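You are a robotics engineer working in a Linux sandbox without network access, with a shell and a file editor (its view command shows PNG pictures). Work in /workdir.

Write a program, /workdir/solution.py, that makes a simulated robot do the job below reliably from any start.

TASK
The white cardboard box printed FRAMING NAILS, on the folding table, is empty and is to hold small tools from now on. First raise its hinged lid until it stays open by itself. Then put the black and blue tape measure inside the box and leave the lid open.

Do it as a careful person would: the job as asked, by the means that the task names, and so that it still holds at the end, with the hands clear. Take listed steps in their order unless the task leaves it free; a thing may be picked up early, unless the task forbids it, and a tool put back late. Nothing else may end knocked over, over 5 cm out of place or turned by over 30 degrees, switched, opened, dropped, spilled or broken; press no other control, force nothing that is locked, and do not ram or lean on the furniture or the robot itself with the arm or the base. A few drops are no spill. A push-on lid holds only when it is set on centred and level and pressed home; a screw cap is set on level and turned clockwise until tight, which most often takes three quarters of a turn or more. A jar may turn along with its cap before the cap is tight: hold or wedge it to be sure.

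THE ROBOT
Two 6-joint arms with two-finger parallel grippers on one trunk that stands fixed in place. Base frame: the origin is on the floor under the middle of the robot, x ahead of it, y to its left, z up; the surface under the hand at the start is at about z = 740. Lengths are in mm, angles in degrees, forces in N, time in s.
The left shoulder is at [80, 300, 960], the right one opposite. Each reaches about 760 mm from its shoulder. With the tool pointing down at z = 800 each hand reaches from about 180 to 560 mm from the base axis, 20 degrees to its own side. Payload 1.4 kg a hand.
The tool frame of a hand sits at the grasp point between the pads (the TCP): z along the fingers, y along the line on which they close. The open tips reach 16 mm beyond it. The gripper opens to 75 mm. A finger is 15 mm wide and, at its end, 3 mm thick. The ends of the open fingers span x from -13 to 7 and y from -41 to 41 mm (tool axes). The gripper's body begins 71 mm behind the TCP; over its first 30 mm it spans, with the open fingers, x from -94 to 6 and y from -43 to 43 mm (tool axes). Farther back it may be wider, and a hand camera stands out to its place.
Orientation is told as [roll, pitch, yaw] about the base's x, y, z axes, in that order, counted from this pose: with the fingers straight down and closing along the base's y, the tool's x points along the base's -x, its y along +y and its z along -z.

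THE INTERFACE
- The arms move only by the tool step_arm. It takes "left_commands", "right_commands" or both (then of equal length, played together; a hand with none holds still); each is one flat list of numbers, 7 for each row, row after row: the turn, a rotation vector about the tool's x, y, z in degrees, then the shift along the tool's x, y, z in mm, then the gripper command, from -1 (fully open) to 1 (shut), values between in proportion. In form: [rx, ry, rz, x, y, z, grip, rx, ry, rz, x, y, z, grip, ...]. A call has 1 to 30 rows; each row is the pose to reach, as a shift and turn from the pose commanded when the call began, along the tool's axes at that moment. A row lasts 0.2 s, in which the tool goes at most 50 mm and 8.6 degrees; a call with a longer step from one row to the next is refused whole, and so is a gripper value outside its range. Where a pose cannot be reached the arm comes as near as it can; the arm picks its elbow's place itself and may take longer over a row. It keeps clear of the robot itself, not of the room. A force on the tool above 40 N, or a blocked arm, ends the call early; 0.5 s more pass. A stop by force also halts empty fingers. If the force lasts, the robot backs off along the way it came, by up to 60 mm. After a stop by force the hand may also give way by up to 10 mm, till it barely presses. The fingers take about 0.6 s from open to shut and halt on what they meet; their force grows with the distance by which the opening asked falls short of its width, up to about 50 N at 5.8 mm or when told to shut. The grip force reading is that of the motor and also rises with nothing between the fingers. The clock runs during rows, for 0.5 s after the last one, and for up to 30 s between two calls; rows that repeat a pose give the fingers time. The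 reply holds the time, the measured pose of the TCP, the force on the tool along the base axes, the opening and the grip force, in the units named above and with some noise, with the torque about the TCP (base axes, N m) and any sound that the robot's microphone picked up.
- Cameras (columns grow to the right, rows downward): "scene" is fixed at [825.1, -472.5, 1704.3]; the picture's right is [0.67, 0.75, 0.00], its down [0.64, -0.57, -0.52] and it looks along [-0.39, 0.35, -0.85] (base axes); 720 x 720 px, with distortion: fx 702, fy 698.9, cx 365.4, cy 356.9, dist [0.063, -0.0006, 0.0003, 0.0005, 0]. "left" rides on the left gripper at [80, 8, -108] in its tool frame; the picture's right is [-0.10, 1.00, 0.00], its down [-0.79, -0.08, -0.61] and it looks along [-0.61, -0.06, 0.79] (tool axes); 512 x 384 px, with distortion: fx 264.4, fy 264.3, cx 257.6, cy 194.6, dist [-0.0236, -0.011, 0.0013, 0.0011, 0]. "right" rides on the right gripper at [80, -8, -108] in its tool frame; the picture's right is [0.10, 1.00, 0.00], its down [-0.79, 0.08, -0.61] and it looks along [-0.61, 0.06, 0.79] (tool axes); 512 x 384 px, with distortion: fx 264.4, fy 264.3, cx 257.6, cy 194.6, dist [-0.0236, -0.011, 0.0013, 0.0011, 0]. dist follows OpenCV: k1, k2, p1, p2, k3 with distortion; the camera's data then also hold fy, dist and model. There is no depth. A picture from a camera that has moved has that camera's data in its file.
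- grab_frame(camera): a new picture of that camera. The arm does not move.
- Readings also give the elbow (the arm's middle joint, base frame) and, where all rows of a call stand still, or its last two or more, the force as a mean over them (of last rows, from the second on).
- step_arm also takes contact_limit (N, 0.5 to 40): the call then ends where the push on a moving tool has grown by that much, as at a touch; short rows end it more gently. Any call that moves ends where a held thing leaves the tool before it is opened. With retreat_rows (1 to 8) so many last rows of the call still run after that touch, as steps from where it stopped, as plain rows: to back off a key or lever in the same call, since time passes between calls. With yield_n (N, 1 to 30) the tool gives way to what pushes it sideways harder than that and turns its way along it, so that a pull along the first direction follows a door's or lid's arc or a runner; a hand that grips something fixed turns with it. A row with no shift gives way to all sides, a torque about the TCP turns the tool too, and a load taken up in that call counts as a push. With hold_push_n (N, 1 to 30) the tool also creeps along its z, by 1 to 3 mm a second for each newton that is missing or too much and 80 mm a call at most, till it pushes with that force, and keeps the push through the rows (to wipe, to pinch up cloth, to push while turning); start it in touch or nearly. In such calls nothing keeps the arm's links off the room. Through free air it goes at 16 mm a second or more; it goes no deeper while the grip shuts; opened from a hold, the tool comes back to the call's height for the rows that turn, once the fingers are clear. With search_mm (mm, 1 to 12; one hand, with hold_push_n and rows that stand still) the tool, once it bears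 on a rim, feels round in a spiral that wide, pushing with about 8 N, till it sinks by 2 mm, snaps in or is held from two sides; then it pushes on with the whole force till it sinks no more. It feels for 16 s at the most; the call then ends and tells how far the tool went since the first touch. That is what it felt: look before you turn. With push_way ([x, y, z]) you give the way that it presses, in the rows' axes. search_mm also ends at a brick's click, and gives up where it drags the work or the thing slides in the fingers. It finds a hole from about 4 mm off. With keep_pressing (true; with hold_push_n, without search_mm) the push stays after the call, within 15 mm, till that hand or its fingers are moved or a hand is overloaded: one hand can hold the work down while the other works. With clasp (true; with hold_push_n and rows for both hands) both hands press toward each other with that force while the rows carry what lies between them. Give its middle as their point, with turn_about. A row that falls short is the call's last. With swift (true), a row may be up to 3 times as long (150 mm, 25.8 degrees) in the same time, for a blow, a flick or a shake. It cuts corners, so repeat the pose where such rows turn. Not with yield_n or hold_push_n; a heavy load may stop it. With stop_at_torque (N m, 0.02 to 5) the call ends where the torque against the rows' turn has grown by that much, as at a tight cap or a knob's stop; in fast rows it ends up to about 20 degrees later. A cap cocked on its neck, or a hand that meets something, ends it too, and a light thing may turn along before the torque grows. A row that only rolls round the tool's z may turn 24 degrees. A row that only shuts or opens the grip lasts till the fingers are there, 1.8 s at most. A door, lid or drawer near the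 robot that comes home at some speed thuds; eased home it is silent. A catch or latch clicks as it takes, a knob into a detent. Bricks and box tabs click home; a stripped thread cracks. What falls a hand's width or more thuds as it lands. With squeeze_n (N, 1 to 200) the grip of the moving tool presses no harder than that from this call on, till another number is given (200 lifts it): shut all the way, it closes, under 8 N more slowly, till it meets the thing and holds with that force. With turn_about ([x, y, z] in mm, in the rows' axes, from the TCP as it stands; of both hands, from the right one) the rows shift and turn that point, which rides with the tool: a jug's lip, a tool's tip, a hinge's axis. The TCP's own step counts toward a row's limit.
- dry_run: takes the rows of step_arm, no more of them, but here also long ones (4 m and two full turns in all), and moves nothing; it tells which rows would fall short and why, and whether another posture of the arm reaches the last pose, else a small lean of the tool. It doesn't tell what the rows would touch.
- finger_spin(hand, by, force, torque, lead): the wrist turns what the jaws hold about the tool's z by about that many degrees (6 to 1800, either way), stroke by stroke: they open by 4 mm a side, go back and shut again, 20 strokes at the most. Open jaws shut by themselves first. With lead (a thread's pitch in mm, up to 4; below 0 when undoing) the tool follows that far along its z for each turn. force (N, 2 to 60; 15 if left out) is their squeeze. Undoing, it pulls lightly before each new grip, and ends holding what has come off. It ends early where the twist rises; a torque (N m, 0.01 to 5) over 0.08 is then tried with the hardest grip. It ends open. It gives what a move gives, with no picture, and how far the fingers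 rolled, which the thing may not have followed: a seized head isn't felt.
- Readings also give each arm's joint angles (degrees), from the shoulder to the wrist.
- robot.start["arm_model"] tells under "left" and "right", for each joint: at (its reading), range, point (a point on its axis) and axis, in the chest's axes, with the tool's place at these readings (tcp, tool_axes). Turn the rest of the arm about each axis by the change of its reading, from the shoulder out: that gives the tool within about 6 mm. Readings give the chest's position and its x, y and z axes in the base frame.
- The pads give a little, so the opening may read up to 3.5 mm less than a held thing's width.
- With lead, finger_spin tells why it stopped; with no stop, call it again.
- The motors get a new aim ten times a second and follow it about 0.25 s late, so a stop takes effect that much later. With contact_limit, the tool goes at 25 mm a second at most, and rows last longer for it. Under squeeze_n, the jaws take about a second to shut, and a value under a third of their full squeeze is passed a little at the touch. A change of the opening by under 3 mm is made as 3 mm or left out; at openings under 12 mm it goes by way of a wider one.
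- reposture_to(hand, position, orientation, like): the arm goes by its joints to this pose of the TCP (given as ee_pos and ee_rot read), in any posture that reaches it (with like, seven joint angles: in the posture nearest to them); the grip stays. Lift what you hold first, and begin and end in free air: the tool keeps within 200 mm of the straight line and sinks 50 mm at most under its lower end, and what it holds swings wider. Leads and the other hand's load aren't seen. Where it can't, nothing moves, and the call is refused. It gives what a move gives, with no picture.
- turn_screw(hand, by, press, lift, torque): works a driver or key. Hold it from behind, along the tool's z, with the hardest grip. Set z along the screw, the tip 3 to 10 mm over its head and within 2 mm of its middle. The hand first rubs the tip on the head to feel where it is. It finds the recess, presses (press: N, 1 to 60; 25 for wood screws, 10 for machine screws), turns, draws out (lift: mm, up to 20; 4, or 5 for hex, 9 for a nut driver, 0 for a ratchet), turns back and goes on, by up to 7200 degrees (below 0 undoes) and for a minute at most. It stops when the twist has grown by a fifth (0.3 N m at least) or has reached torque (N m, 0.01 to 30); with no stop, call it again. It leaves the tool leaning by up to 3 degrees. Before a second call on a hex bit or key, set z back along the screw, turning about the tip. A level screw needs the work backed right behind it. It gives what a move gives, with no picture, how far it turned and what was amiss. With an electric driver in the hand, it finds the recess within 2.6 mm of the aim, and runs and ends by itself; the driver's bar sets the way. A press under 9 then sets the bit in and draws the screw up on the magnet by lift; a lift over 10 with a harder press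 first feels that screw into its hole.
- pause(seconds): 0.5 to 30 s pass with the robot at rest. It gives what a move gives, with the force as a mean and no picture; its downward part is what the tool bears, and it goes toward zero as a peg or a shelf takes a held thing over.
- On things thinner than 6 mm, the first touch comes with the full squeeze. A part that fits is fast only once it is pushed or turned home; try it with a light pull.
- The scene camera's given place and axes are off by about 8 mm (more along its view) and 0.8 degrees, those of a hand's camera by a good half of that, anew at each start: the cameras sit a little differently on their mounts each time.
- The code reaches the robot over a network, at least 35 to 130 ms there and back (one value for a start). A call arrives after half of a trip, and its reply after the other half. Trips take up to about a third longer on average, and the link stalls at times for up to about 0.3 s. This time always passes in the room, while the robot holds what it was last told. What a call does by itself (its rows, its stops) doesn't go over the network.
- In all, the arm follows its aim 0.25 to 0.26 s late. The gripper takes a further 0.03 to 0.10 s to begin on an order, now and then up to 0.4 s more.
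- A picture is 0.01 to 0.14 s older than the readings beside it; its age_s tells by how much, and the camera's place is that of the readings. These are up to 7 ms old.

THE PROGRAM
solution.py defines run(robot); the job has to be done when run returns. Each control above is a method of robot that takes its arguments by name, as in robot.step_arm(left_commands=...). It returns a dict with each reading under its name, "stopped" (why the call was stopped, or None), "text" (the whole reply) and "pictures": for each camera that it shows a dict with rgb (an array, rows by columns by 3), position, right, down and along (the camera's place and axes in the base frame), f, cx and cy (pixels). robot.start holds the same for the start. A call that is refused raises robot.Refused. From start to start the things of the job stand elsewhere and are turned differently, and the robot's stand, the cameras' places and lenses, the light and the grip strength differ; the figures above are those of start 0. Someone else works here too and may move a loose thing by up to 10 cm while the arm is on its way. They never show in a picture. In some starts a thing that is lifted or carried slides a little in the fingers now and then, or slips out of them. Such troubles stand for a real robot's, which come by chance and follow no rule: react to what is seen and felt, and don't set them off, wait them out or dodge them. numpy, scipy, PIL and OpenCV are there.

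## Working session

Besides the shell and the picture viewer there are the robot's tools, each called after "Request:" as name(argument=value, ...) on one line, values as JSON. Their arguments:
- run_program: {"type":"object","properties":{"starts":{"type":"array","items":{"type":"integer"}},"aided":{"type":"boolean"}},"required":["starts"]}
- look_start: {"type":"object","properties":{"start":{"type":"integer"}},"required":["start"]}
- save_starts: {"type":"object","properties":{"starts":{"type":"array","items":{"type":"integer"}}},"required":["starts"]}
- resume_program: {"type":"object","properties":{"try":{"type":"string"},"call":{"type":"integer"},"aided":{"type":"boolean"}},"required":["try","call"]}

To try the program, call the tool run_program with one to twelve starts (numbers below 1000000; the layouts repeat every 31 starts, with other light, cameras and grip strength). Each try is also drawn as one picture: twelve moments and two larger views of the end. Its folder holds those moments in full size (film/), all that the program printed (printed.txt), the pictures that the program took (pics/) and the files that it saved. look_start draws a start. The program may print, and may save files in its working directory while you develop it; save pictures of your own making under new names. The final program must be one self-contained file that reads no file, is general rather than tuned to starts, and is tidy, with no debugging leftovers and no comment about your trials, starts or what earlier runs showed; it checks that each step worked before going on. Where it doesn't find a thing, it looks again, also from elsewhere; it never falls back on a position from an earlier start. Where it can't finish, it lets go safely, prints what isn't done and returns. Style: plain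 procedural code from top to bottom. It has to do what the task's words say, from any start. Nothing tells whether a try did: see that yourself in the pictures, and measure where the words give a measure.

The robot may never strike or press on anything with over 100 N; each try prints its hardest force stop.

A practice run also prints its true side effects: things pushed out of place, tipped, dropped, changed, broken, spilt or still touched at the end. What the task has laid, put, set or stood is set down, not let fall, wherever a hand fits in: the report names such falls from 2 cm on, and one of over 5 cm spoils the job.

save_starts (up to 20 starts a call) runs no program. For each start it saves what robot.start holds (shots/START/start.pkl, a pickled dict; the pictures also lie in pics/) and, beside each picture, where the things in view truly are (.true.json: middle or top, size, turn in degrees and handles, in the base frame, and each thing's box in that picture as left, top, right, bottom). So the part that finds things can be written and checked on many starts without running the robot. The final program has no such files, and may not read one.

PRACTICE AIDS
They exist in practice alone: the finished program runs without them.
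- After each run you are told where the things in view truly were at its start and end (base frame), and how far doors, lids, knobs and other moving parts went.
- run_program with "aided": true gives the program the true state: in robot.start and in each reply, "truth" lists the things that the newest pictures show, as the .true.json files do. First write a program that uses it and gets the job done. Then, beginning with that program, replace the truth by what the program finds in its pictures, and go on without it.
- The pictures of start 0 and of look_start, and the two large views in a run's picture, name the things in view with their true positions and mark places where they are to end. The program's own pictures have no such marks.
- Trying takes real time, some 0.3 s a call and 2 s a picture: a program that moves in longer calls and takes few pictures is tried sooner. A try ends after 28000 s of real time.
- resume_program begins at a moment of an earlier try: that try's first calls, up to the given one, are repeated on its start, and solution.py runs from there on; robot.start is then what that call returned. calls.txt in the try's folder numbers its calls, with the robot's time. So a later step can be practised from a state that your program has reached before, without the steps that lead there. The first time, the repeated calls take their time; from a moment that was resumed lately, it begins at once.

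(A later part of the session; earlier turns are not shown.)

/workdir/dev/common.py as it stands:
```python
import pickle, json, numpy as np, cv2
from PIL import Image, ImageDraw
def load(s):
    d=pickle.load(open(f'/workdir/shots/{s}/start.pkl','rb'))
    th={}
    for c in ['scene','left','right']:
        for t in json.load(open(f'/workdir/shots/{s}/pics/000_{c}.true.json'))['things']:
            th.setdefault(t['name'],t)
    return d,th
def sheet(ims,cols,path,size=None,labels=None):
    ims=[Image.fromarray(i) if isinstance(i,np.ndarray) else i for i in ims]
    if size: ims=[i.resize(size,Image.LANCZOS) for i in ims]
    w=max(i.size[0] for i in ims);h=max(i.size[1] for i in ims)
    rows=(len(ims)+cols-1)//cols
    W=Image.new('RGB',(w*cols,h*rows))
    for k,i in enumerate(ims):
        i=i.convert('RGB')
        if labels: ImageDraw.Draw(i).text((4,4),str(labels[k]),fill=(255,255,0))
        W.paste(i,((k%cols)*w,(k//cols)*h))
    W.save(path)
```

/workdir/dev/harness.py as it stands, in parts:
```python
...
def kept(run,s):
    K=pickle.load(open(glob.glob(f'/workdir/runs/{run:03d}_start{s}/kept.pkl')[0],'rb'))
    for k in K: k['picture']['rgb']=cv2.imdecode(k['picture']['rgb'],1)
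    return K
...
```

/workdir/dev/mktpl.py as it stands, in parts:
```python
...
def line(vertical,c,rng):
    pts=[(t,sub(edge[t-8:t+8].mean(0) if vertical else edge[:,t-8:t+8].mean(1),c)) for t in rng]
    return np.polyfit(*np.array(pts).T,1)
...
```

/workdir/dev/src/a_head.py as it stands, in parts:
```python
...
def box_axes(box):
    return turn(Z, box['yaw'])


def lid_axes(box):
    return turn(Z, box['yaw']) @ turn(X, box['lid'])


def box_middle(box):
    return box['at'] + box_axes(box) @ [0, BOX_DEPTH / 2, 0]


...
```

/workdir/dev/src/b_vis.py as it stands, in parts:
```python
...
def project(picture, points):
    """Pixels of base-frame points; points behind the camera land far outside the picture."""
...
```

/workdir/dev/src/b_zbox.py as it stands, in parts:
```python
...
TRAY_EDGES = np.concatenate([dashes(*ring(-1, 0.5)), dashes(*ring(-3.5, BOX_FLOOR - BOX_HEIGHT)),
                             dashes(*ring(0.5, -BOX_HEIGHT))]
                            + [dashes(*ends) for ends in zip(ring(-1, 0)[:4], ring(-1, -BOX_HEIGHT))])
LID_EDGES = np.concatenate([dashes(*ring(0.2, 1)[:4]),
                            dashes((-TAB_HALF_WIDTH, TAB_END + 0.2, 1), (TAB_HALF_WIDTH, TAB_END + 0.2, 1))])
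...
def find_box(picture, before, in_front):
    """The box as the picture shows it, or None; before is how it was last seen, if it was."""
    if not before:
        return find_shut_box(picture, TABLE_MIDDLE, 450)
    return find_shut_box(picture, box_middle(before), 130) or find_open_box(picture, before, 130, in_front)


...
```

```bash
cd /workdir/dev && cat src/c_tape.py src/e_move.py
```

```text
# ---------------------------------------------------------------- finding the tape measure

# The tape measure's frame sits in its middle: x toward the button's end, y through it, z up from its flat foot.
TAPE_HALF = np.array([35.0, 15.0, 34.0])
STANCES = [(np.eye(3), TAPE_HALF[2]), (turn(X, 90), TAPE_HALF[1]), (turn(X, -90), TAPE_HALF[1])]


def round_about_y(radius, degrees, y=0.0):
    """Points on a circle round the tape measure's y axis."""
    return turn(-Y, degrees) @ [radius, y, 0]


CASE_PROFILE = np.vstack([round_about_y(34.5, np.arange(0, 181, 15)),
                          [[-34.5, 0, -11], [-34.5, 0, -22], [-34.5, 0, -32], [-33, 0, -34], [-16, 0, -34], [0, 0, -34],
                           [16, 0, -34], [33, 0, -34], [34.5, 0, -32], [34.5, 0, -22], [34.5, 0, -11], [34.5, 0, 0]]])
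CASE_NORMALS = np.cross(Y, np.gradient(CASE_PROFILE, axis=0))


def tape_spots():
    """Spots on the tape measure, the ways they face, the areas they stand for and whether they are blue."""
    spots = [(round_about_y(37.5, 52 + a, y), round_about_y(1, 52 + 5 * a), 70, True)
             for a in (-9, 0, 9) for y in (-4, 4)]
    spots += [(round_about_y(21, a, -15), -Y, 100, True) for a in range(0, 360, 30)]
    spots += [(round_about_y(r, a, 15), Y, 90, True) for r in (16, 22) for a in (-30, 0, 30, 150, 180, 210)]
    for side in (1, -1):
        spots += [(round_about_y(34.5, a, 8 * side), round_about_y(1, a), 170, False)
                  for a in (-20, 0, 20, *range(85, 210, 20))]
        spots += [(round_about_y(31, a, 14 * side), side * Y, 100, False) for a in (0, 30, 90, 135, 180, 210, 330)]
        spots += [(round_about_y(38, a, 14 * side), side * Y, 300, False) for a in (225, 315)]
    return [np.array(column) for column in zip(*spots)]


SPOTS, SPOT_NORMALS, SPOT_AREAS, SPOT_BLUE = tape_spots()
# The edges of the blue discs on its sides, which stand out a little and show when it is seen edge-on.
RIMS = np.vstack([round_about_y(25, np.arange(-40, 221, 20), y) for y in (-17, 17)])


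def against_table(picture):
    """The picture's red, green and blue as shares of those of the lit table."""
    rgb = cv2.GaussianBlur(picture['rgb'].astype(np.float32), (0, 0), 0.7)
    spots = project(picture, grid(range(150, 800, 10), range(-500, 500, 10), [TABLE]))
    colours = rgb[tuple(spots[in_picture(picture, spots)].astype(int).T[::-1])]
    colours = colours if len(colours) > 100 else rgb.reshape(-1, 3)
    return np.moveaxis(rgb / colours[colours[:, 1] >= np.percentile(colours[:, 1], 70)].mean(0), -1, 0)


def tape_cues(picture):
    """For each pixel how light it is, how blue, and how much it looks like a thin blue line."""
    red, green, blue = against_table(picture) + 0.03
    excess = (blue - np.maximum(red, green)) / (blue + 0.08)
    line = np.minimum(cv2.morphologyEx(excess, cv2.MORPH_TOPHAT, np.ones((11, 11))) / 0.18, excess / 0.13)
    return np.log(red), np.clip((excess - 0.1) / 0.2, 0, 1), np.clip(line, 0, 1)


def tape_match(picture, cues, places, axes, gap):
    """For each pose of the tape measure, the evidence of its outline, blue and black, and the most there could be."""
    light, blue, line = cues
    view = np.einsum('ni,nij->nj', picture['position'] - places, axes)
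    distance = np.linalg.norm(view, axis=1, keepdims=True)
    pixel = distance / picture['f']
    near_side = np.where(view[:, 1:2] > 0, 1, -1)
    outline = CASE_PROFILE - (near_side * np.sign(view @ CASE_NORMALS.T) * 14.7)[..., None] * Y
    corners = project(picture, places[:, None] + outline @ inverse(axes))
    edges = np.diff(corners, axis=1)
    lengths = np.linalg.norm(edges, axis=-1) + 1e-6
    outward = edges[..., ::-1] * [1, -1] * (near_side * gap / pixel / lengths)[..., None]
    middles = corners[:, :-1] + edges / 2
    contrast = np.clip(sample(light, middles + outward) - sample(light, middles - outward), 0, 0.5) / 0.5
    spots = project(picture, places[:, None] + SPOTS @ inverse(axes))
    areas = np.maximum(view @ SPOT_NORMALS.T / distance, 0) * SPOT_AREAS
    blueness = sample(blue, spots)
    blackness = np.clip(-0.45 - sample(light, spots), 0, 0.4) / 0.4 * (1 - blueness)
    edge_on = np.clip(1.5 - 5 * np.abs(view[:, 1:2]) / distance, 0, 1) * np.clip(2 - pixel, 0, 1)
    rims = edge_on * np.clip(view @ (RIMS * [1, 0, 1]).T / distance / 25 + 0.3, 0, 1) / 18
    line = cv2.dilate(line, np.ones((2 * int(0.5 * gap / pixel.mean()) + 1,) * 2))
    weights = [lengths * pixel / 230, np.c_[areas * SPOT_BLUE / 1000, rims], areas * ~SPOT_BLUE / 2500]
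    seen = [contrast * in_picture(picture, middles, 6),
            np.c_[blueness, sample(line, project(picture, places[:, None] + RIMS @ inverse(axes)))], blackness]
    return np.stack([(w * s).sum(1) for w, s in zip(weights, seen)], 1), np.stack([w.sum(1) for w in weights], 1)


def dark_spots_with_blue(picture, cues, near, span, height):
    """The few places within span of a point where the picture is dark and has a little blue, the likeliest first."""
    light, blue, _ = cues
    steps = np.arange(-span, span + 1, 4.0)
    plane = np.stack([*np.meshgrid(near[0] + steps, near[1] + steps), np.full((len(steps),) * 2, height)], -1)
    pixels = project(picture, plane)
    dark_near, blue_near = (cv2.GaussianBlur(sample(part, pixels), (0, 0), 5)
                            for part in (np.clip(-0.6 - light, 0, 0.4), blue))
    likely = dark_near * np.minimum(blue_near, 0.3 - 0.3 * blue_near)
    peaks = (likely == cv2.dilate(likely, np.ones((15, 15)))) & (likely > 0.001)
    return plane[peaks][np.argsort(-likely[peaks], kind='stable')[:8], :2]


# The search from coarse to fine: shifts, turns, shifts toward the camera, and the width in which an edge is sought.
TAPE_SEARCH = [(range(-42, 43, 7), range(0, 360, 20), (-14, 0, 14, 28), 5),
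               ((-3.5, 0, 3.5), (-10, -5, 0, 5, 10), (-7, 0, 7), 3),
               ((-1.5, 0, 1.5), (-3, 0, 3), (-4, 0, 4), 2),
               ((-0.7, 0, 0.7), (-1.5, 0, 1.5), (-2, 0, 2), 1.6)]


def find_tape(picture, near, span, ground=TABLE, ruled_out=(), expected=None):
    """The tape measure's pose within span of a point, or None; a pose like the expected one needs less evidence.

    From close by, its size in the picture also counts toward its distance.
    """
    cues = tape_cues(picture)
    peaks = dark_spots_with_blue(picture, cues, near, span, ground + 35)
    best = (0.55, None)
    sight = picture['position'] - near
    give = np.clip(1.5 * np.linalg.norm(sight[:2]) / sight[2], 1, 3) if sight[2] < 320 else 0
    for stance, height in STANCES if len(peaks) else ():
        tries = np.c_[peaks, np.zeros((len(peaks), 2))]
        for shifts, turns, nearer, gap in TAPE_SEARCH:
            tries = (tries[:, None] + grid(shifts, shifts, turns, nearer if give else [0])).reshape(-1, 4)
            places, axes = np.c_[tries[:, :2], np.full(len(tries), ground + height)], turn(Z, tries[:, 2]) @ stance
            sight = picture['position'] - places
            places += sight * give * tries[:, 3:] / np.linalg.norm(sight, axis=1, keepdims=True)
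            found, possible = tape_match(picture, cues, places, axes, gap)
            scores = (found - possible * [0.25, 0.3, 0.6]).sum(1) - 8 * np.maximum(0.03 - found[:, 1], 0)
            scores -= (tries[:, 3] / 85) ** 2
            for spot in ruled_out:
                scores -= 9 * (np.linalg.norm((places - spot)[:, :2], axis=1) < 45)
            if expected:
                alike = np.abs(axes[..., 1] @ expected['axes'][:, 1]) > 0.94
                scores += 0.15 * alike * (np.linalg.norm(places - expected['at'], axis=1) < 50)
            tries = tries[np.argsort(-scores)[:60 if gap > 3 else 10]]
        k = scores.argmax()
        if scores[k] > best[0]:
            best = scores[k], {'at': places[k], 'axes': axes[k]}
            best[1]['dbg'] = (scores[k], *found[k] / possible[k])
    return best[1]

# ---------------------------------------------------------------- moving

def note(world, reply):
    """Keep the newest readings."""
    for hand in HANDS:
        if hand + '_ee_pos' in reply:
            axes = Rotation.from_euler('xyz', reply[hand + '_ee_rot'], degrees=True).as_matrix() @ DOWN
            world['pose'][hand] = np.array(reply[hand + '_ee_pos'], float), axes
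            world['opening'][hand] = float(reply[hand + '_opening'])
    world['reply'] = reply
    return reply


def corrected(world, camera, picture):
    """The picture with the arms' poses, and its camera put in its true place as far as that is known by now."""
    picture = dict(picture, poses=dict(world['pose']))
    if camera == 'scene':
        return dict(picture, position=picture['position'] + world['scene_shift'])
    if world['opening'][camera] > FULL_OPENING - 1:
        world['finger_match'][camera] += finger_match(dict(world['mount'][camera], rgb=picture['rgb']))
    error = MOUNT_ERRORS[world['finger_match'][camera].argmax()]
    return dict(picture, position=picture['position'] - world['pose'][camera][1] @ error)


def snap(world, camera):
    picture = corrected(world, camera, note(world, world['robot'].grab_frame(camera=camera))['pictures'][camera])
    dbg_keep(world, camera, picture)
    return picture


def move(world, hand, poses, opening, step=25.0, rest=0, **limits):
    """Take the tool through the poses, leading each joint by its friction; tells whether it went without a stop."""
    way = [world['pose'][hand]]
    for position, axes in poses:
        last_position, last_axes = way[-1]
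        twist = Rotation.from_matrix(last_axes.T @ axes).as_rotvec(degrees=True)
        count = int(max(np.linalg.norm(position - last_position) / step, np.linalg.norm(twist) / 6)) + 1
        way += [(last_position + share * (position - last_position),
                 last_axes @ Rotation.from_rotvec(share * twist, degrees=True).as_matrix())
                for share in np.arange(1, count + 1) / count]
    joints = joints_for(hand, *map(np.array, zip(*way + way[-1:] * rest)))[0]
    lead = [world['lead'][hand]]
    for change in np.diff(joints, axis=0):
        more = np.clip(3 * change, -JOINT_FRICTION, JOINT_FRICTION)
        lead.append(np.clip(lead[-1] + more, -JOINT_FRICTION, JOINT_FRICTION))
    positions, axes, _ = arm_frames(hand, np.clip(joints + lead, JOINT_LOW, JOINT_HIGH))
    for first in range(0, len(joints) - 1, 30):
        part = slice(first + 1, first + 31)
        turns = Rotation.from_matrix(axes[first].T @ axes[part]).as_rotvec(degrees=True)
        rows = np.c_[turns, (positions[part] - positions[first]) @ axes[first],
                     np.full(len(turns), 1 - 2 * opening / FULL_OPENING)]
        try:
            reply = note(world, world['robot'].step_arm(**{hand + '_commands': rows.ravel().tolist()}, **limits))
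        except world['robot'].Refused:
            dbg(world, hand, 'REFUSED %s' % np.round(rows, 1).tolist())
            return False
        world['lead'][hand] = np.zeros(6) if reply['stopped'] else lead[part][-1]
        if reply['stopped']:
            dbg(world, hand, 'STOP ' + str(reply['stopped']))
            return False
    return True


def settle(world, hand, pose, opening, within=2.0):
    """Make up for the sag and friction of the joints; tells whether the tool is about at the pose."""
    for _ in range(3):
        if np.linalg.norm(world['pose'][hand][0] - pose[0]) < within or not move(world, hand, [pose], opening):
            break
    return np.linalg.norm(world['pose'][hand][0] - pose[0]) < 10


def travel(world, hand, pose, opening):
    """Go to a pose by a way that keeps clear of everything; tells whether the tool got there."""
    way = plan_way(world, hand, joints_for(hand, *pose)[0], max(opening, world['opening'][hand]))
    if way is None:
        dbg(world, hand, 'NO WAY')
        return False
    positions, axes, _ = arm_frames(hand, way)
    shifts, turns = np.linalg.norm(np.diff(positions, axis=0), axis=1), angle_between(axes[1:], axes[:-1])
    effort = np.r_[0, np.cumsum(np.maximum(shifts / 27, turns / 5.5) + 1e-6)]
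    even = np.linspace(0, effort[-1], int(effort[-1]) + 2)[1:]
    positions, axes, _ = arm_frames(hand, np.stack([np.interp(even, effort, angles) for angles in way.T], 1))
    return move(world, hand, zip(positions, axes), opening, 30) and settle(world, hand, pose, opening, 5)


def folded(hand, swing, posture=(-25, 115, 55)):
    """The joint angles of an arm that is drawn in high over the table and swung out to its own side."""
    return np.array([np.sign(SHOULDERS[hand][1]) * swing, *posture, 0, 0], float)


def park(world, hand):
    """Fold the arm away, where it hides the least from the scene camera; tells whether it got there."""
    joints = np.array([folded(hand, swing) for swing in (45, 30, 60, 15, 75, 90)]
                      + [folded(hand, swing, (lean, 75 - lean, 75)) for lean in (10, 30) for swing in (45, 30, 60, 15)])
    gap = clearance(world, hand, *arm_balls(hand, joints, FULL_OPENING), box_blocks(world['box']))
    cost = 0.06 * np.arange(len(joints)) + shortfall(gap, 5, 50)
    centres, radii = whole_arm(hand, joints)
    for sight, size in ((box_middle(world['box']) if world['box'] else TABLE_MIDDLE, 190), (world['tape_seen_at'], 110)):
        ray, to_arm = sight - world['eye'], centres - world['eye']
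        aside = np.linalg.norm(np.cross(to_arm, ray), axis=-1) - radii * np.linalg.norm(ray)
        cost += (np.maximum(size - (aside / np.linalg.norm(to_arm, axis=-1)).min(-1), 0) / 100) ** 2
    pose = world['parked'][hand] = arm_frames(hand, joints[cost.argmin()])[:2]
    return np.linalg.norm(world['pose'][hand][0] - pose[0]) < 15 or travel(world, hand, pose, FULL_OPENING)


def reach_out(world, hand, pose, opening):
    """Travel with one hand after the other has been put away."""
    park(world, other_hand(hand))
    return travel(world, hand, pose, opening)
```

```bash
cd /workdir/dev && cat src/d_plan.py
```

```text
# ---------------------------------------------------------------- the arms

DOWN = np.diag([-1.0, 1.0, -1.0])
SHOULDERS = {'left': np.array([60.0, 300.0, 960.0]), 'right': np.array([60.0, -300.0, 960.0])}
SHOULDER_OFFSET, UPPER_ARM, FOREARM, WRIST_LINK, FOREARM_CRANK = 20.0, 264.0, 252.3, 73.8, 13.8
WRIST_CENTRE = np.array([-43.2, 0.0, -166.8])
JOINT_LOW = np.array([-140, -88, 2, -88, -88, -118])
JOINT_HIGH = np.array([140, 118, 175, 88, 88, 118])
JOINT_FRICTION = np.array([0.15, 0.45, 0.3, 0.35, 0.27, 0.25])
FULL_OPENING = 75.0
FINGERTIP = np.array([0.0, 0.0, 16.0])

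# Balls (x, y, z, radius) that cover the hand, in the tool frame; a finger's y counts from its pad.
FINGER_BALLS = np.array([[-2, 1, 10, 7], [-7, 2, -2, 11], [-6, 6, -19, 12], [-25, 3, -17, 10], [-9, 12, -40, 16],
                         [-38, 10, -39, 14], [-9, 16, -56, 16], [-45, 16, -57, 16], [-78, 16, -55, 16]], float)
BODY_BALLS = np.array([[-17, 26, -78, 23], [-17, -26, -78, 23], [-70, 26, -78, 25], [-70, -26, -78, 25],
                       [-43, 0, -105, 33], [-43, 0, -140, 32], [-43, 0, -170, 34], [5, 0, -118, 10],
                       [25, 0, -118, 10], [45, 0, -118, 10], [65, 0, -119, 11], [92, 0, -121, 23]], float)
HELD_BALL = [0, 0, 8, 48]
FINGER_COUNT = 2 * len(FINGER_BALLS)
CAMERA_BALLS = slice(FINGER_COUNT + 8, FINGER_COUNT + len(BODY_BALLS))
WRIST_BALLS = slice(FINGER_COUNT + len(BODY_BALLS), FINGER_COUNT + len(BODY_BALLS) + 5)


def other_hand(hand):
    return HANDS[1 - HANDS.index(hand)]


def joints_for(hand, position, axes):
    """Joint angles for tool poses, and how many degrees of room the tightest joint has left."""
    wrist = position + axes @ WRIST_CENTRE - SHOULDERS[hand]
    swing = np.arctan2(wrist[..., 1], wrist[..., 0])
    local = inverse(turn(Z, np.degrees(swing))) @ axes
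    side = np.arcsin(np.clip(local[..., 1, 2], -1, 1))
    pitch = np.arctan2(local[..., 0, 2], local[..., 2, 2]) % (2 * np.pi)
    roll = np.arctan2(local[..., 1, 0], local[..., 1, 1])
    out = np.hypot(wrist[..., 0], wrist[..., 1]) - SHOULDER_OFFSET - WRIST_LINK * np.sin(pitch)
    up = wrist[..., 2] - WRIST_LINK * np.cos(pitch)
    bend = np.arccos(np.clip((out ** 2 + up ** 2 - UPPER_ARM ** 2 - FOREARM ** 2) / (2 * UPPER_ARM * FOREARM), -1, 1))
    lean = np.arctan2(out, up) - np.arctan2(FOREARM * np.sin(bend), UPPER_ARM + FOREARM * np.cos(bend))
    joints = np.degrees(np.stack([swing, lean, bend, pitch - lean - bend, side, roll], -1))
    joints += [0, 0, FOREARM_CRANK, -FOREARM_CRANK, 0, 0]
    stretch_left = (UPPER_ARM + FOREARM - np.hypot(out, up)) / 2
    return joints, np.minimum(np.minimum(joints - JOINT_LOW, JOINT_HIGH - joints).min(-1), stretch_left)


def arm_frames(hand, joints):
    """The tool's pose at the joint angles, and the centres of balls that cover the arm behind the hand."""
    swing = turn(Z, joints[..., 0])
    pitches = np.cumsum(joints[..., 1:4], -1) - [0, FOREARM_CRANK, 0]
    upper, fore, link = (swing @ turn(Y, pitches[..., k]) for k in range(3))
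    shoulder = SHOULDERS[hand] + SHOULDER_OFFSET * swing[..., 0]
    elbow = shoulder + UPPER_ARM * upper[..., 2]
    knuckle = elbow + FOREARM * fore[..., 2]
    wrist = knuckle + WRIST_LINK * link[..., 2]
    axes = link @ turn(-X, joints[..., 4]) @ turn(Z, joints[..., 5])
    centres = [wrist - 62 * link[..., 0], knuckle] + [knuckle + (elbow - knuckle) * k / 5 for k in range(1, 6)]
    return wrist - axes @ WRIST_CENTRE, axes, np.stack(centres, -2)


def arm_balls(hand, joints, opening, held=()):
    """Centres and radii of balls that cover the fingers, the hand, the arm and what is held, in that order."""
    position, axes, arm = arm_frames(hand, joints)
    finger = FINGER_BALLS + [0, opening / 2, 0, 0]
    tool = np.vstack([finger, finger * [1, -1, 1, 1], BODY_BALLS, np.reshape(held, (-1, 4))])
    centres = position[..., None, :] + tool[:, :3] @ inverse(axes)
    cut = FINGER_COUNT + len(BODY_BALLS)
    return (np.concatenate([centres[..., :cut, :], arm, centres[..., cut:, :]], -2),
            np.r_[tool[:cut, 3], 38, 48, np.full(5, 44), tool[cut:, 3]])


def whole_arm(hand, joints):
    """Centres and radii of balls that cover all of the arm, from the open fingers to the shoulder."""
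    centres, radii = arm_balls(hand, joints, FULL_OPENING)
    upper = np.linspace(centres[..., -1, :], SHOULDERS[hand] - 40 * Z, 7, axis=-2)
    return np.concatenate([centres, upper], -2), np.r_[radii, np.full(7, 50)]


# ---------------------------------------------------------------- what is in the way

def block(middle, half, axes=np.eye(3), rounding=0.0):
    """A cuboid of the given half sizes, grown all round by the rounding."""
    return np.asarray(middle, float), axes, np.asarray(half, float), rounding


# The heights allowed for flat things lying about, for the black tool case and for the blue beaker.
LOW_CLUTTER, BLACK_CLUTTER, BLUE_CLUTTER = 30.0, 205.0, 260.0
CELL_SIZE = 15
CELLS = grid(range(100, 1001, CELL_SIZE), range(-900, 901, CELL_SIZE), [TABLE]).reshape(61, 121, 3)
STAND = [block([0, 0, 826], [158, 440, 29]), block([0, 0, 1200], [0, 0, 400], rounding=35),
         block([0, 0, 420], [70, 70, 420]),
         *(block(shoulder - 55 * Z, [0, 0, 55], rounding=58) for shoulder in SHOULDERS.values())]


def wall_blocks(box):
    axes, low = box_axes(box), -BOX_HEIGHT / 2
    ends = [block(box['at'] + axes @ [x, BOX_DEPTH / 2, low], [1.5, BOX_DEPTH / 2, -low], axes)
            for x in (1.5 - BOX_HALF_LENGTH, BOX_HALF_LENGTH - 1.5)]
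    sides = [block(box['at'] + axes @ [0, y, low], [BOX_HALF_LENGTH, 1.5, -low], axes) for y in (1.5, BOX_DEPTH - 1.5)]
    return ends + sides


def lid_blocks(box):
    axes = lid_axes(box)
    return [block(box['at'] + axes @ [0, reach / 2, 1], [half, reach / 2, 1], axes)
            for half, reach in ((BOX_HALF_LENGTH, BOX_DEPTH), (TAB_HALF_WIDTH, TAB_END))]


def box_blocks(box):
    return wall_blocks(box) + lid_blocks(box) if box else []


def tape_blocks(tape):
    return [block(tape['at'], TAPE_HALF - 10, tape['axes'], 10)] if tape else []


def arm_blocks(world, hand):
    centres, radii = arm_balls(hand, joints_for(hand, *world['pose'][hand])[0], FULL_OPENING)
    coarse = [4, 13, FINGER_COUNT + 4, CAMERA_BALLS.stop - 1, WRIST_BALLS.start, WRIST_BALLS.start + 1, -4, -2]
    return [block(centres[k], [0, 0, 0], rounding=radii[k] + 35) for k in coarse]


def gaps(centres, radii, blocks):
    """How far each ball is from the nearest block."""
    nearest = np.full(centres.shape[:-1], 1e3)
    for middle, axes, half, rounding in blocks:
        outside = np.maximum(np.abs((centres - middle) @ axes) - half, 0)
        nearest = np.minimum(nearest, np.sqrt(np.einsum('...i,...i', outside, outside)) - rounding)
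    return nearest - radii


def clearance(world, hand, centres, radii, blocks):
    """The least gap between an arm and the blocks, the other things on the table, and the rest of the robot."""
    gap = gaps(centres, radii, blocks + STAND + arm_blocks(world, other_hand(hand)))
    cells = np.moveaxis((centres[..., :2] - CELLS[0, 0, :2]) / CELL_SIZE, -1, 0)
    for top, distances in world['tall']:
        aside = map_coordinates(distances, cells, order=1, mode='nearest')
        gap = np.minimum(gap, np.hypot(aside, np.maximum(centres[..., 2] - top, 0)) - radii)
    body = slice(FINGER_COUNT, WRIST_BALLS.stop)
    low = (centres[..., body, 2] - radii[body]).min(-1) - TABLE - LOW_CLUTTER
    between = np.linalg.norm(centres[..., CAMERA_BALLS, None, :] - centres[..., None, WRIST_BALLS, :], axis=-1)
    own = (between - radii[CAMERA_BALLS, None] - radii[WRIST_BALLS]).min((-1, -2))
    return np.minimum(np.minimum(gap.min(-1), low), 3 * own)


def shortfall(value, least, plenty):
    """A cost that is 0 where the value is plenty, 1 where it is just enough, and rises steeply below that."""
    lack = np.maximum(plenty - value, 0) / (plenty - least)
    return lack ** 2 + 120 * np.maximum(lack - 1, 0)


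def plan_way(world, hand, goal, opening):
    """Joint angles along a way from the hand's present pose to the goal that keeps clear, or None."""
    start = joints_for(hand, *world['pose'][hand])[0]
    chance = np.random.default_rng(0)
    scatter = chance.normal(size=(400, 2, 6)) * np.linspace(0, 1, 400)[:, None, None] * [22, 22, 22, 30, 25, 25]
    along = chance.uniform(0, 0.4, (400, 2, 1)) * [[1], [-1]] + [[0], [1]]
    vias = np.clip(start + (goal - start) * along + scatter, JOINT_LOW + [8, 8, 35, 8, 8, 8], JOINT_HIGH - 8)
    corners = np.concatenate([np.tile(start, (400, 1, 1)), vias, np.tile(goal, (400, 1, 1))], 1)
    share = np.linspace(0, 1, 12, endpoint=False)[:, None]
    ways = (corners[:, :-1, None] * (1 - share) + corners[:, 1:, None] * share).reshape(400, -1, 6)
    ways = np.concatenate([ways, corners[:, -1:]], 1)
    centres, radii = arm_balls(hand, ways, opening, HELD_BALL if world['holder'] == hand else ())
    gap = clearance(world, hand, centres, radii, box_blocks(world['box']) + tape_blocks(world['tape']))
    gap = np.minimum(gap, 2 * ((centres[..., 2] - radii).min(-1) - TABLE - LOW_CLUTTER))
    travelled = np.cumsum(np.linalg.norm(np.diff(centres, axis=1, prepend=centres[:, :1]), axis=-1).max(-1), 1)
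    left = travelled[:, -1:] - travelled
    wanted = np.minimum(60, np.minimum(gap[:, :1] + 0.4 * travelled, gap[:, -1:] + 0.4 * left))
    cost = travelled[:, -1] / 400 + (np.maximum(wanted - gap, 0).max(1) / 15) ** 2
    cost += 100 * (gap < np.minimum(wanted - 4, 15)).any(1)
    return ways[cost.argmin()] if cost.min() < 100 else None


# ---------------------------------------------------------------- planning the lid

def shut_finger_skin():
    """Points on the outside of the shut fingers, from their tip."""
    back = np.arange(0, 75, 2.0)
    flare = np.interp(back, [0, 6, 16, 43, 56, 61], [-9, -13, -22, -43, -65, -90])
    half = np.interp(back, [0, 11, 21, 35, 56, 66], [3, 5.5, 7.5, 13, 25, 30])
    return np.array([[x, side * y, -b] for b, f, h in zip(back, flare, half) for side in (1, -1)
                     for x, y in ((6, h), (6, h / 3), ((6 + f) / 2, h), (f, 0.6 * h))])


SKIN = shut_finger_skin()


def depth_under_lid(axes, reach, aside=0.0):
    """How far under the lid the fingertip is when the fingers touch it; axes and reach are the lid's."""
    skin = SKIN @ inverse(axes)
    x, y = np.abs(skin[..., 0] + aside), skin[..., 1] + reach[..., None]
    under = ((x < TAB_HALF_WIDTH) & (y < TAB_END)) | ((x < BOX_HALF_LENGTH) & (y < BOX_DEPTH))
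    return np.where(under, skin[..., 2], -100).max(-1)


def hooking_ways(box):
    """Ways to raise the lid with the shut fingertips under its tab, in the box's frame.

    Gives the tool's axes, its places (outside, under the tab, along the arc, backed off), the lid's
    angle at each place, and a cost that grows where the finger is steep or has little hold.
    """
    heading, tilt, roll = grid(range(-90, 91, 10), range(30, 81, 5), range(-180, 180, 10)).T
    axes = turn(Z, heading - 90) @ turn(-Y, tilt) @ DOWN @ turn(Z, roll)
    skin = SKIN @ inverse(axes)
    first = BOX_DEPTH + 1 - np.where(skin[..., 2] < 45, skin[..., 1], 100).min(-1)

    def reach(angle):
        inward = np.interp(angle, [72, 100], [0, 1]) if box['lid'] < 20 else 1
        return (first - np.interp(angle, [8, 65], [-1, 4])) * (1 - inward) + 145 * inward

    on_lid, start = turn(X, box['lid']).T @ axes, reach(box['lid'])
    depth = depth_under_lid(on_lid, start)
    slope = np.hypot((depth - depth_under_lid(on_lid, start + 8)) / 8,
                     (depth_under_lid(on_lid, start, 6) - depth_under_lid(on_lid, start, -6)) / 12)
    hold = sum(depth_under_lid(on_lid, start + miss) > -50 for miss in range(1, 15))
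    cost = shortfall(-slope, -1.8, -0.5) + shortfall(-depth, -40, -15) + shortfall(hold, 9, 13)
    axes, first, cost = axes[cost <= 3], first[cost <= 3], cost[cost <= 3]
    angles = np.linspace(box['lid'], LID_AIM, int(np.ceil((LID_AIM - box['lid']) / 9)) + 1)
    arc = [np.c_[0 * first, reach(a), -depth_under_lid(turn(X, a).T @ axes, reach(a))] @ turn(X, a).T for a in angles]
    lid = turn(X, box['lid'])
    under = arc[0] - np.interp(box['lid'], [20, 35], [12, 35]) * lid[:, 2] - lid[:, 1]
    back = -axes[:, :, 2] * [1, 1, 0] / np.linalg.norm(axes[:, :2, 2], axis=1, keepdims=True)
    outside = under + (back * [45, 15, 0] + [0, 20 if box['lid'] < 20 else 45, 0]) @ lid.T
    tips = np.stack([outside, under, *arc, arc[-1] - 45 * turn(X, LID_AIM)[:, 2]], 1)
    return axes, tips - (axes @ FINGERTIP)[:, None], np.r_[angles[0], angles[0], angles, LID_AIM], cost


def marks_in_view(world, hand, position, axes, box):
    """How well the hand's camera, with the fingers shut, would see the lettering from these poses."""
    camera = world['mount'][hand]
    lid = lid_axes(box)
    points = (box['at'] + MARK_POINTS @ lid.T - position[..., None, :]) @ axes
    rays = points - camera['position']
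    rays /= np.linalg.norm(rays, axis=-1, keepdims=True)
    seen = in_picture(camera, project(camera, points), 30)
    for ball in np.vstack([FINGER_BALLS, FINGER_BALLS * [1, -1, 1, 1], BODY_BALLS[:4]]):
        seen &= np.linalg.norm(np.cross(rays, ball[:3] - camera['position']), axis=-1) > ball[3] + 4
    facing = -np.einsum('...mi,...i->...m', rays, lid[:, 2] @ axes)
    return (seen * np.clip((facing - 0.3) / 0.3, 0, 1)).sum(-1)


def plan_look_at_lid(world, hand, outside, axes):
    """A pose near the start of the hooking from which the hand's camera reads the lettering well."""
    box = world['box']
    up, back, inward, dip = grid((50, 80, 110, 140), (0, 40, 80), (0, 40, 80), (0, 15, 30)).T
    lid = lid_axes(box)
    level = np.cross(axes[:, 2], -Z)
    looks = turn(level / np.linalg.norm(level), dip) @ axes
    places = outside + up[:, None] * Z - back[:, None] * axes[:, 2] - inward[:, None] * lid[:, 1]
    joints, room = joints_for(hand, places, looks)
    cost = 3 * shortfall(marks_in_view(world, hand, places, looks, box), 10, 45) + shortfall(room, 5, 12)
    blocks = box_blocks(box) + tape_blocks(world['tape'])
    cost += shortfall(clearance(world, hand, *arm_balls(hand, joints, 0), blocks), 20, 40)
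    cost += np.linalg.norm(places - outside, axis=1) / 150 + dip / 40
    return cost.min(), (places[cost.argmin()], looks[cost.argmin()])


def plan_lid(world):
    """The hand, the pose to look from and the way of the tool that raise the lid best, or None."""
    box = world['box']
    axes, places, angles, cost = hooking_ways(box)
    tool_axes, tool_places = box_axes(box) @ axes, box['at'] + places @ box_axes(box).T
    plans = []
    for hand in HANDS:
        joints, room = joints_for(hand, tool_places, np.repeat(tool_axes[:, None], len(angles), 1))
        good = np.flatnonzero(room.min(1) > 2)
        centres, radii = arm_balls(hand, joints[good], 0)
        near_box = np.min([gaps(centres[:, k, FINGER_COUNT:], radii[FINGER_COUNT:], box_blocks(dict(box, lid=angle)))
                           for k, angle in enumerate(angles)], (0, 2))
        around = clearance(world, hand, centres, radii, tape_blocks(world['tape'])).min(1)
        total = cost[good] + 2 * shortfall(room[good].min(1), 2, 16) + 4 * shortfall(near_box, 4, 30)
        total += 2 * shortfall(around, 15, 60)
        for k in np.argsort(total)[:8]:
            way = good[k]
            look_cost, look = plan_look_at_lid(world, hand, tool_places[way, 0], tool_axes[way])
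            plans.append({'cost': total[k] + look_cost, 'hand': hand, 'look': look, 'axes': axes[way],
                          'places': places[way]})
            plans[-1]['dbg'] = (cost[way], room[way].min(), near_box[k], around[k], look_cost)
    best = min(plans, key=lambda plan: plan['cost'], default=None)
    return best if best and best['cost'] < 300 else None


# ---------------------------------------------------------------- planning the carry

TILTS, HEADINGS = np.arange(-45, 46, 7.5), np.arange(0, 360, 15.0)
LOOK_BACK, LIFT_OFF, OVER_RIM, LET_GO = 75.0, 45.0, 112.0, 28.0
LID_BERTH, RELAY_COST = 55.0, 3.5


def pointing(heading, tilt, lean=0):
    """The tool's axes with the fingers tilted toward the heading, closing across it, and leaning sideways."""
    return turn(Z, heading) @ turn(X, lean) @ turn(-Y, tilt) @ DOWN


def grip_height(width):
    """How high over its support the tape measure is taken: standing (the narrow grip) or lying (the wide one)."""
    return 46.0 if width < 50 else 22.0


def grip_on(tape):
    """Where to take the tape measure, the heading to close across, and its width there."""
    standing = abs(tape['axes'][2, 1]) < 0.5
    across = 1 if standing else 2
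    heading = np.degrees(np.arctan2(-tape['axes'][0, across], tape['axes'][1, across]))
    width = 2 * TAPE_HALF[across]
    return tape['at'] + (grip_height(width) - TAPE_HALF[3 - across]) * Z, heading, width


def way_out(axes, inside):
    """The shift of the tool between the grip and free air: straight up in the box, else back along the fingers."""
    return 0 * axes[..., 2] + OVER_RIM * Z if inside else 25 * Z - LOOK_BACK * axes[..., 2]


def reach_costs(world, hand, points, headings, width, inside, taking, leans=0):
    """For each point, heading and tilt, how awkward it is to take the tape measure there or to set it down."""
    axes = pointing(headings[:, None], TILTS, np.reshape(leans, (-1, 1)))
    shifts = way_out(axes, inside)[..., None, :] * [[0], [0], [1]] + [0 * Z, LIFT_OFF * Z, 0 * Z]
    joints, room = joints_for(hand, points[:, None, None, None] + shifts, axes[:, :, None])
    cost = 2 * shortfall(room.min(-1), 4, 16) + (TILTS / 40) ** 2
    good = cost < 100
    centres, radii = arm_balls(hand, joints[good], FULL_OPENING if taking else min(width + LET_GO, FULL_OPENING))
    cost[good] += 2 * shortfall(clearance(world, hand, centres, radii, []).min(-1), 12, 55)
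    cost[good] += 4 * shortfall(gaps(centres, radii, box_blocks(world['box'])).min((-1, -2)), -6 if taking else 6, 35)
    if taking:
        from_lid = gaps(centres, radii, lid_blocks(world['box'])).min((-1, -2))
        cost[good] += (np.maximum(LID_BERTH - from_lid, 0) / 14) ** 2
    else:
        ends = points[:, None, None] + [[1], [-1]] * turn(Z, headings)[:, None, :, 0] * (TAPE_HALF[0] + 3 - width / 2)
        cost += 4 * shortfall(gaps(ends, width / 2, box_blocks(world['box'])).min(-1), 12, 42)[..., None]
    return cost


def places_to_put(world, width, height):
    """Each hand's choices to set the tape measure down, with their costs for each spot, heading and tilt.

    They lie in the open box or, to try again from there with either hand, on a bare spot of the table.
    """
    box, now = world['box'], dict(world, pose=world['parked'])
    opened = with_lid_open(now)
    floor = grid(range(-60, 61, 20), range(-24, 25, 12), [BOX_FLOOR - BOX_HEIGHT + height])
    floor = box_middle(box) + floor @ box_axes(box).T
    table = world['bare'] + height * Z
    put = {hand: reach_costs(opened, hand, floor, HEADINGS, width, True, False) for hand in HANDS}
    then = np.min([(reach_costs(opened, hand, table, HEADINGS, width, False, True) + put[hand].min((0, 1))).min(-1)
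                   for hand in HANDS], 0)
    then = np.minimum(then, np.roll(then, len(HEADINGS) // 2, 1))[..., None] + RELAY_COST
    return ([(hand, True, floor, put[hand]) for hand in HANDS]
            + [(hand, False, table, reach_costs(now, hand, table, HEADINGS, width, False, False) + then)
               for hand in HANDS if len(table)])


def with_lid_open(world):
    return world if lid_is_open(world['box']) else dict(world, box=dict(world['box'], lid=LID_AIM))


def plan_take(world):
    """The hand, heading, tilt and lean with which to take the tape measure so that it gets into the box best."""
    point, across, width = grip_on(world['tape'])
    from_box, now = in_box(world['box'], point), dict(world, pose=world['parked'])
    flips, twists, leans = (grid((0, 180), (0, -12, 12, -24, 24), (0, -15, 15)) if width < 50
                            else grid((0, 180, 90, 270), [0], [0])).T
    headings, doubt = across + flips + twists, (twists / 14) ** 2 + (leans / 10) ** 2 + flips % 180 / 45
    plans = []
    for hand, inside, _, put in places_to_put(world, width, grip_height(width)):
        by_then = with_lid_open(now) if inside else now
        cost = reach_costs(by_then, hand, point[None], headings, width, from_box, True, leans)[0]
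        cost += doubt[:, None] + put.min((0, 1))
        for missed_hand, missed_axes in world['missed']:
            apart = angle_between(pointing(headings[:, None], TILTS, leans[:, None]), missed_axes)
            cost += 4 * (hand == missed_hand) * np.maximum(1 - apart / 40, 0)
        grasp, tilt = np.unravel_index(cost.argmin(), cost.shape)
        plans.append({'cost': cost.min(), 'hand': hand, 'heading': headings[grasp], 'tilt': TILTS[tilt],
                      'lean': leans[grasp], 'inside': inside, 'from_box': from_box, 'width': width})
    return min(plans, key=lambda plan: plan['cost'])


def plan_put(world, take):
    """The cost and the pose of setting the tape measure down as it is held, and whether that is in the box."""
    plans = []
    for hand, inside, spots, cost in places_to_put(world, take['width'], grip_height(take['width'])):
        if hand == take['hand'] and (lid_is_open(world['box']) or not inside):
            cost = cost[..., TILTS == take['tilt']]
            spot, heading, _ = np.unravel_index(cost.argmin(), cost.shape)
            plans.append((cost.min(), (spots[spot], pointing(HEADINGS[heading], take['tilt'])), inside))
    return min(plans, key=lambda plan: plan[0], default=(np.inf, None, False))


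def plan_view(world, spot, far):
    """A hand and a pose from which its camera looks down on the spot from about that far, or None."""
    heading, tilt, distance = grid(range(-120, 121, 20), (-15, 0, 15, 30, 45), (far - 40, far, far + 40)).T
    axes, plans = pointing(heading, tilt), []
    for hand in HANDS:
        camera = world['mount'][hand]['position']
        places = spot - np.einsum('nij,nj->ni', axes, camera + distance[:, None] * [-0.33, 0, 0.94])
        joints, room = joints_for(hand, places, axes)
        blocks = box_blocks(world['box'])
        gap = clearance(dict(world, pose=world['parked']), hand, *arm_balls(hand, joints, FULL_OPENING), blocks)
        cost = shortfall(room, 4, 16) + shortfall(gap, 20, 50) + shortfall(places[:, 2], TABLE + 120, TABLE + 140)
        cost += 8 * hidden(spot + grid((-30, 30), (-30, 30), (-15,)), (places + axes @ camera)[:, None], blocks).mean(1)
        cost += ((tilt + 15) / 50) ** 2
        cost += np.linalg.norm(places - world['pose'][hand][0], axis=1) / 250
        cost += angle_between(axes, world['pose'][hand][1]) / 90
        plans.append((cost.min(), hand, (places[cost.argmin()], axes[cost.argmin()])))
    cost, hand, pose = min(plans, key=lambda plan: plan[0])
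    return (hand, pose) if cost < 100 else None
```

```bash
cd /workdir/dev && cat build.sh strip.py && cat dbg.py && ls ../runs | tail -25 && tail -12 ../runs/019_*/log.txt | cut -c1-200
```

```text
cd /workdir/dev && cat src/[a-f]_*.py dbg.py $1 > ../solution.py && python -m py_compile ../solution.py && python -m pyflakes ../solution.py 2>/dev/null
import glob,re,ast
s=''.join(open(f).read() for f in sorted(glob.glob('/workdir/dev/src/[a-f]_*.py')))
out=[]
for l in s.split('\n'):
    if re.match(r"\s*(dbg\w*\(|\w+(\['\w+'\])?\['dbg2?'\] =|best\[1\]\['dbg'\] =|plans\[-1\]\['dbg'\] =)",l): continue
    out.append(l)
s='\n'.join(out)
s=re.sub(r'\n+(# -{20,} )',r'\n\n\n\1',s)
assert 'dbg' not in s,[l for l in out if 'dbg' in l]
ast.parse(s)
open('/workdir/solution.py','w').write(s)
names=re.findall(r'^(?:def )?([A-Za-z_]\w*)(?=[ (,])',s,re.M)+re.findall(r'\b[A-Z][A-Z_]{2,}\b',s)
print('unused',sorted({n for n in names if len(re.findall(r'\b'+n+r'\b',s))<2}))
print(len(s.split('\n')),'lines; long:')
for i,l in enumerate(s.split('\n'),1):
    if len(l)>120: print(i,len(l),l)

import pickle

def thing(world, name):
    for t in world['reply'].get('truth') or []:
        world.setdefault('truth', {})[t['name']] = t
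    return world.get('truth', {}).get(name)

def true_box(world):
    l = thing(world, 'framing nail box lid')
    if l: return {'at': np.array(l['pivot']), 'yaw': np.degrees(np.arctan2(l['axis'][1], l['axis'][0])), 'lid': l['now']}

def dbg_box(world, box):
    if not box: return 'None'
    b = true_box(world)
    if not b: return '%s %.0f lid %.0f %s' % (box_middle(box)[:2].round(), box['yaw'], box['lid'], np.round(box.get('dbg', 0)))
    return 'err %s %.0f lid %.0f %s' % ((box_middle(box) - box_middle(b))[:2].round(), (box['yaw'] - b['yaw'] + 180) % 360 - 180, box['lid'], np.round(box.get('dbg', 0)))

def dbg_tape(world, tape):
    if not tape: return 'None'
    t = thing(world, 'tape measure'); p, h, w = grip_on(tape)
    if not t: return '%s %.0f w%.0f score %.2f' % (tape['at'].round(), h, w, tape['dbg'][0])
    return 'err %s %.0f w%.0f score %.2f' % ((tape['at'] - t['centre']).round(), (h - t['yaw'] + 90) % 180 - 90, w, tape['dbg'][0])

def dbg_keep(world, camera, picture):
    thing(world, '')
    world.setdefault('kept', []).append({'camera': camera, 'picture': dict(picture, rgb=cv2.imencode('.png', picture['rgb'])[1]), 'truth': dict(world.get('truth', {})), 'box': world['box'], 'tape': world['tape'], 'time': world.get('time', 0)})

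def dbg_end(world, undone):
    dbg(world, 'end', str(undone))
    pickle.dump(world['kept'], open('kept.pkl', 'wb'))

def dbg(world, hand, text):
    b = true_box(world); r = world['reply']; t = thing(world, 'tape measure')
    extra = ''
    if b:
        b0 = world.setdefault('box0', b)
        now = ' | lid %.0f shift %s %.0f' % (b['lid'], ((box_middle(b) - box_middle(b0)) @ box_axes(b0)).round() + 0, (b['yaw'] - b0['yaw'] + 180) % 360 - 180 + 0.001)
        if now != world.get('box_was'): extra = world['box_was'] = now
    if t and (t['centre'], t['yaw'], t['tilt']) != world.get('tape_was'):
        extra += ' | tape %s %s %s' % (t['centre'], t['yaw'], t['tilt']); world['tape_was'] = (t['centre'], t['yaw'], t['tilt'])
    world['time'] = r.get('time', world.get('time', 0))
    open('log.txt', 'a').write('%5.1f %s %s%s\n' % (world['time'], hand, text, extra))
017_start94
017_start95
017_start96
017_start97
017_start99
018_start200
018_start201
018_start202
018_start203
018_start204
018_start205
018_start206
018_start207
018_start208
018_start209
018_start210
018_start211
019_start204
019_start206
019_start209
019_start46
019_start47
019_start5
019_start52
019_start54tail: option used in invalid context -- 1
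```

```bash
cd /workdir/dev && cat > t22.py <<'EOF'
from harness import *
import sys
def tb(k):
    l=k['truth']['framing nail box lid']; return {'at': np.array(l['pivot']), 'yaw': np.degrees(np.arctan2(l['axis'][1], l['axis'][0])), 'lid': l['now']}
def draw_box(im,pic,b,col):
    ends = b['at'] + np.concatenate([TRAY_EDGES @ box_axes(b).T, LID_EDGES @ lid_axes(b).T])
    for a,c in project(pic,ends): cv2.line(im,tuple(a.round().astype(int).tolist()),tuple(c.round().astype(int).tolist()),col,1)
V=[]
for s in (204,206,209,46,47,5,52,54):
    K=kept(19,s)
    last=max(i for i,k in enumerate(K) if k['camera']=='scene')
    for k in K[last+1:]: V.append((s,k))
if __name__=='__main__':
    tiles=[]
    for s,k in V:
        pic=k['picture']; t=tb(k); t0=time.time()
        b=find_box(pic,k['box'],[])
        print(s,k['camera'],'true lid %.0f'%t['lid'],b and ((box_middle(b)-box_middle(t)).round(),round((b['yaw']-t['yaw']+180)%360-180),round(b['lid']),np.round(b.get('dbg',0))),'%.1fs'%(time.time()-t0))
        im=pic['rgb'][...,::-1].copy(); draw_box(im,pic,t,(0,255,0))
        if b: draw_box(im,pic,b,(0,0,255))
        tiles.append(cv2.resize(im,(384,288)))
    while len(tiles)%5: tiles.append(0*tiles[0])
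    cv2.imwrite('z.png',np.vstack([np.hstack(tiles[i:i+5]) for i in range(0,len(tiles),5)]))
EOF
python t22.py
```

```text
204 left true lid 119 None 0.8s
204 left true lid 119 None 0.8s
204 left true lid 119 None 0.9s
204 left true lid 119 None 0.8s
206 right true lid 118 (array([ 2., 11.,  0.]), 4, 4, array([31., 25.])) 1.0s
206 right true lid 118 None 0.8s
206 right true lid 118 (array([ 6., 16.,  0.]), 4, 1, array([32., 24.])) 0.8s
206 right true lid 118 (array([-4.,  1.,  0.]), 3, 121, array([36., 17.])) 0.8s
209 right true lid 120 None 0.8s
209 right true lid 120 None 0.8s
209 right true lid 120 None 0.9s
209 right true lid 120 None 0.8s
46 right true lid 118 (array([13., 10.,  0.]), 2, 3, array([36., 21.])) 0.8s
46 right true lid 118 None 0.8s
46 right true lid 118 None 0.9s
46 left true lid 118 (array([ -8., -16.,   0.]), 6, 0, array([53., 23.])) 0.9s
47 left true lid 120 None 0.8s
47 left true lid 120 (array([ -9., -13.,  -0.]), 0, -1, array([59., 30.])) 0.8s
47 left true lid 120 (array([ -3., -16.,  -0.]), 0, 46, array([56., 10.])) 0.8s
47 right true lid 120 None 0.9s
5 right true lid 117 None 0.8s
5 left true lid 117 None 0.9s
5 left true lid 117 None 0.8s
5 left true lid 117 None 0.8s
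52 right true lid 119 (array([-3., 14.,  0.]), 0, 121, array([34., 18.])) 0.8s
52 right true lid 119 None 0.8s
52 right true lid 119 None 0.8s
52 right true lid 119 None 0.8s
54 right true lid 121 None 0.8s
54 right true lid 121 None 0.8s
54 right true lid 121 None 0.9s
54 right true lid 121 None 0.9s
```

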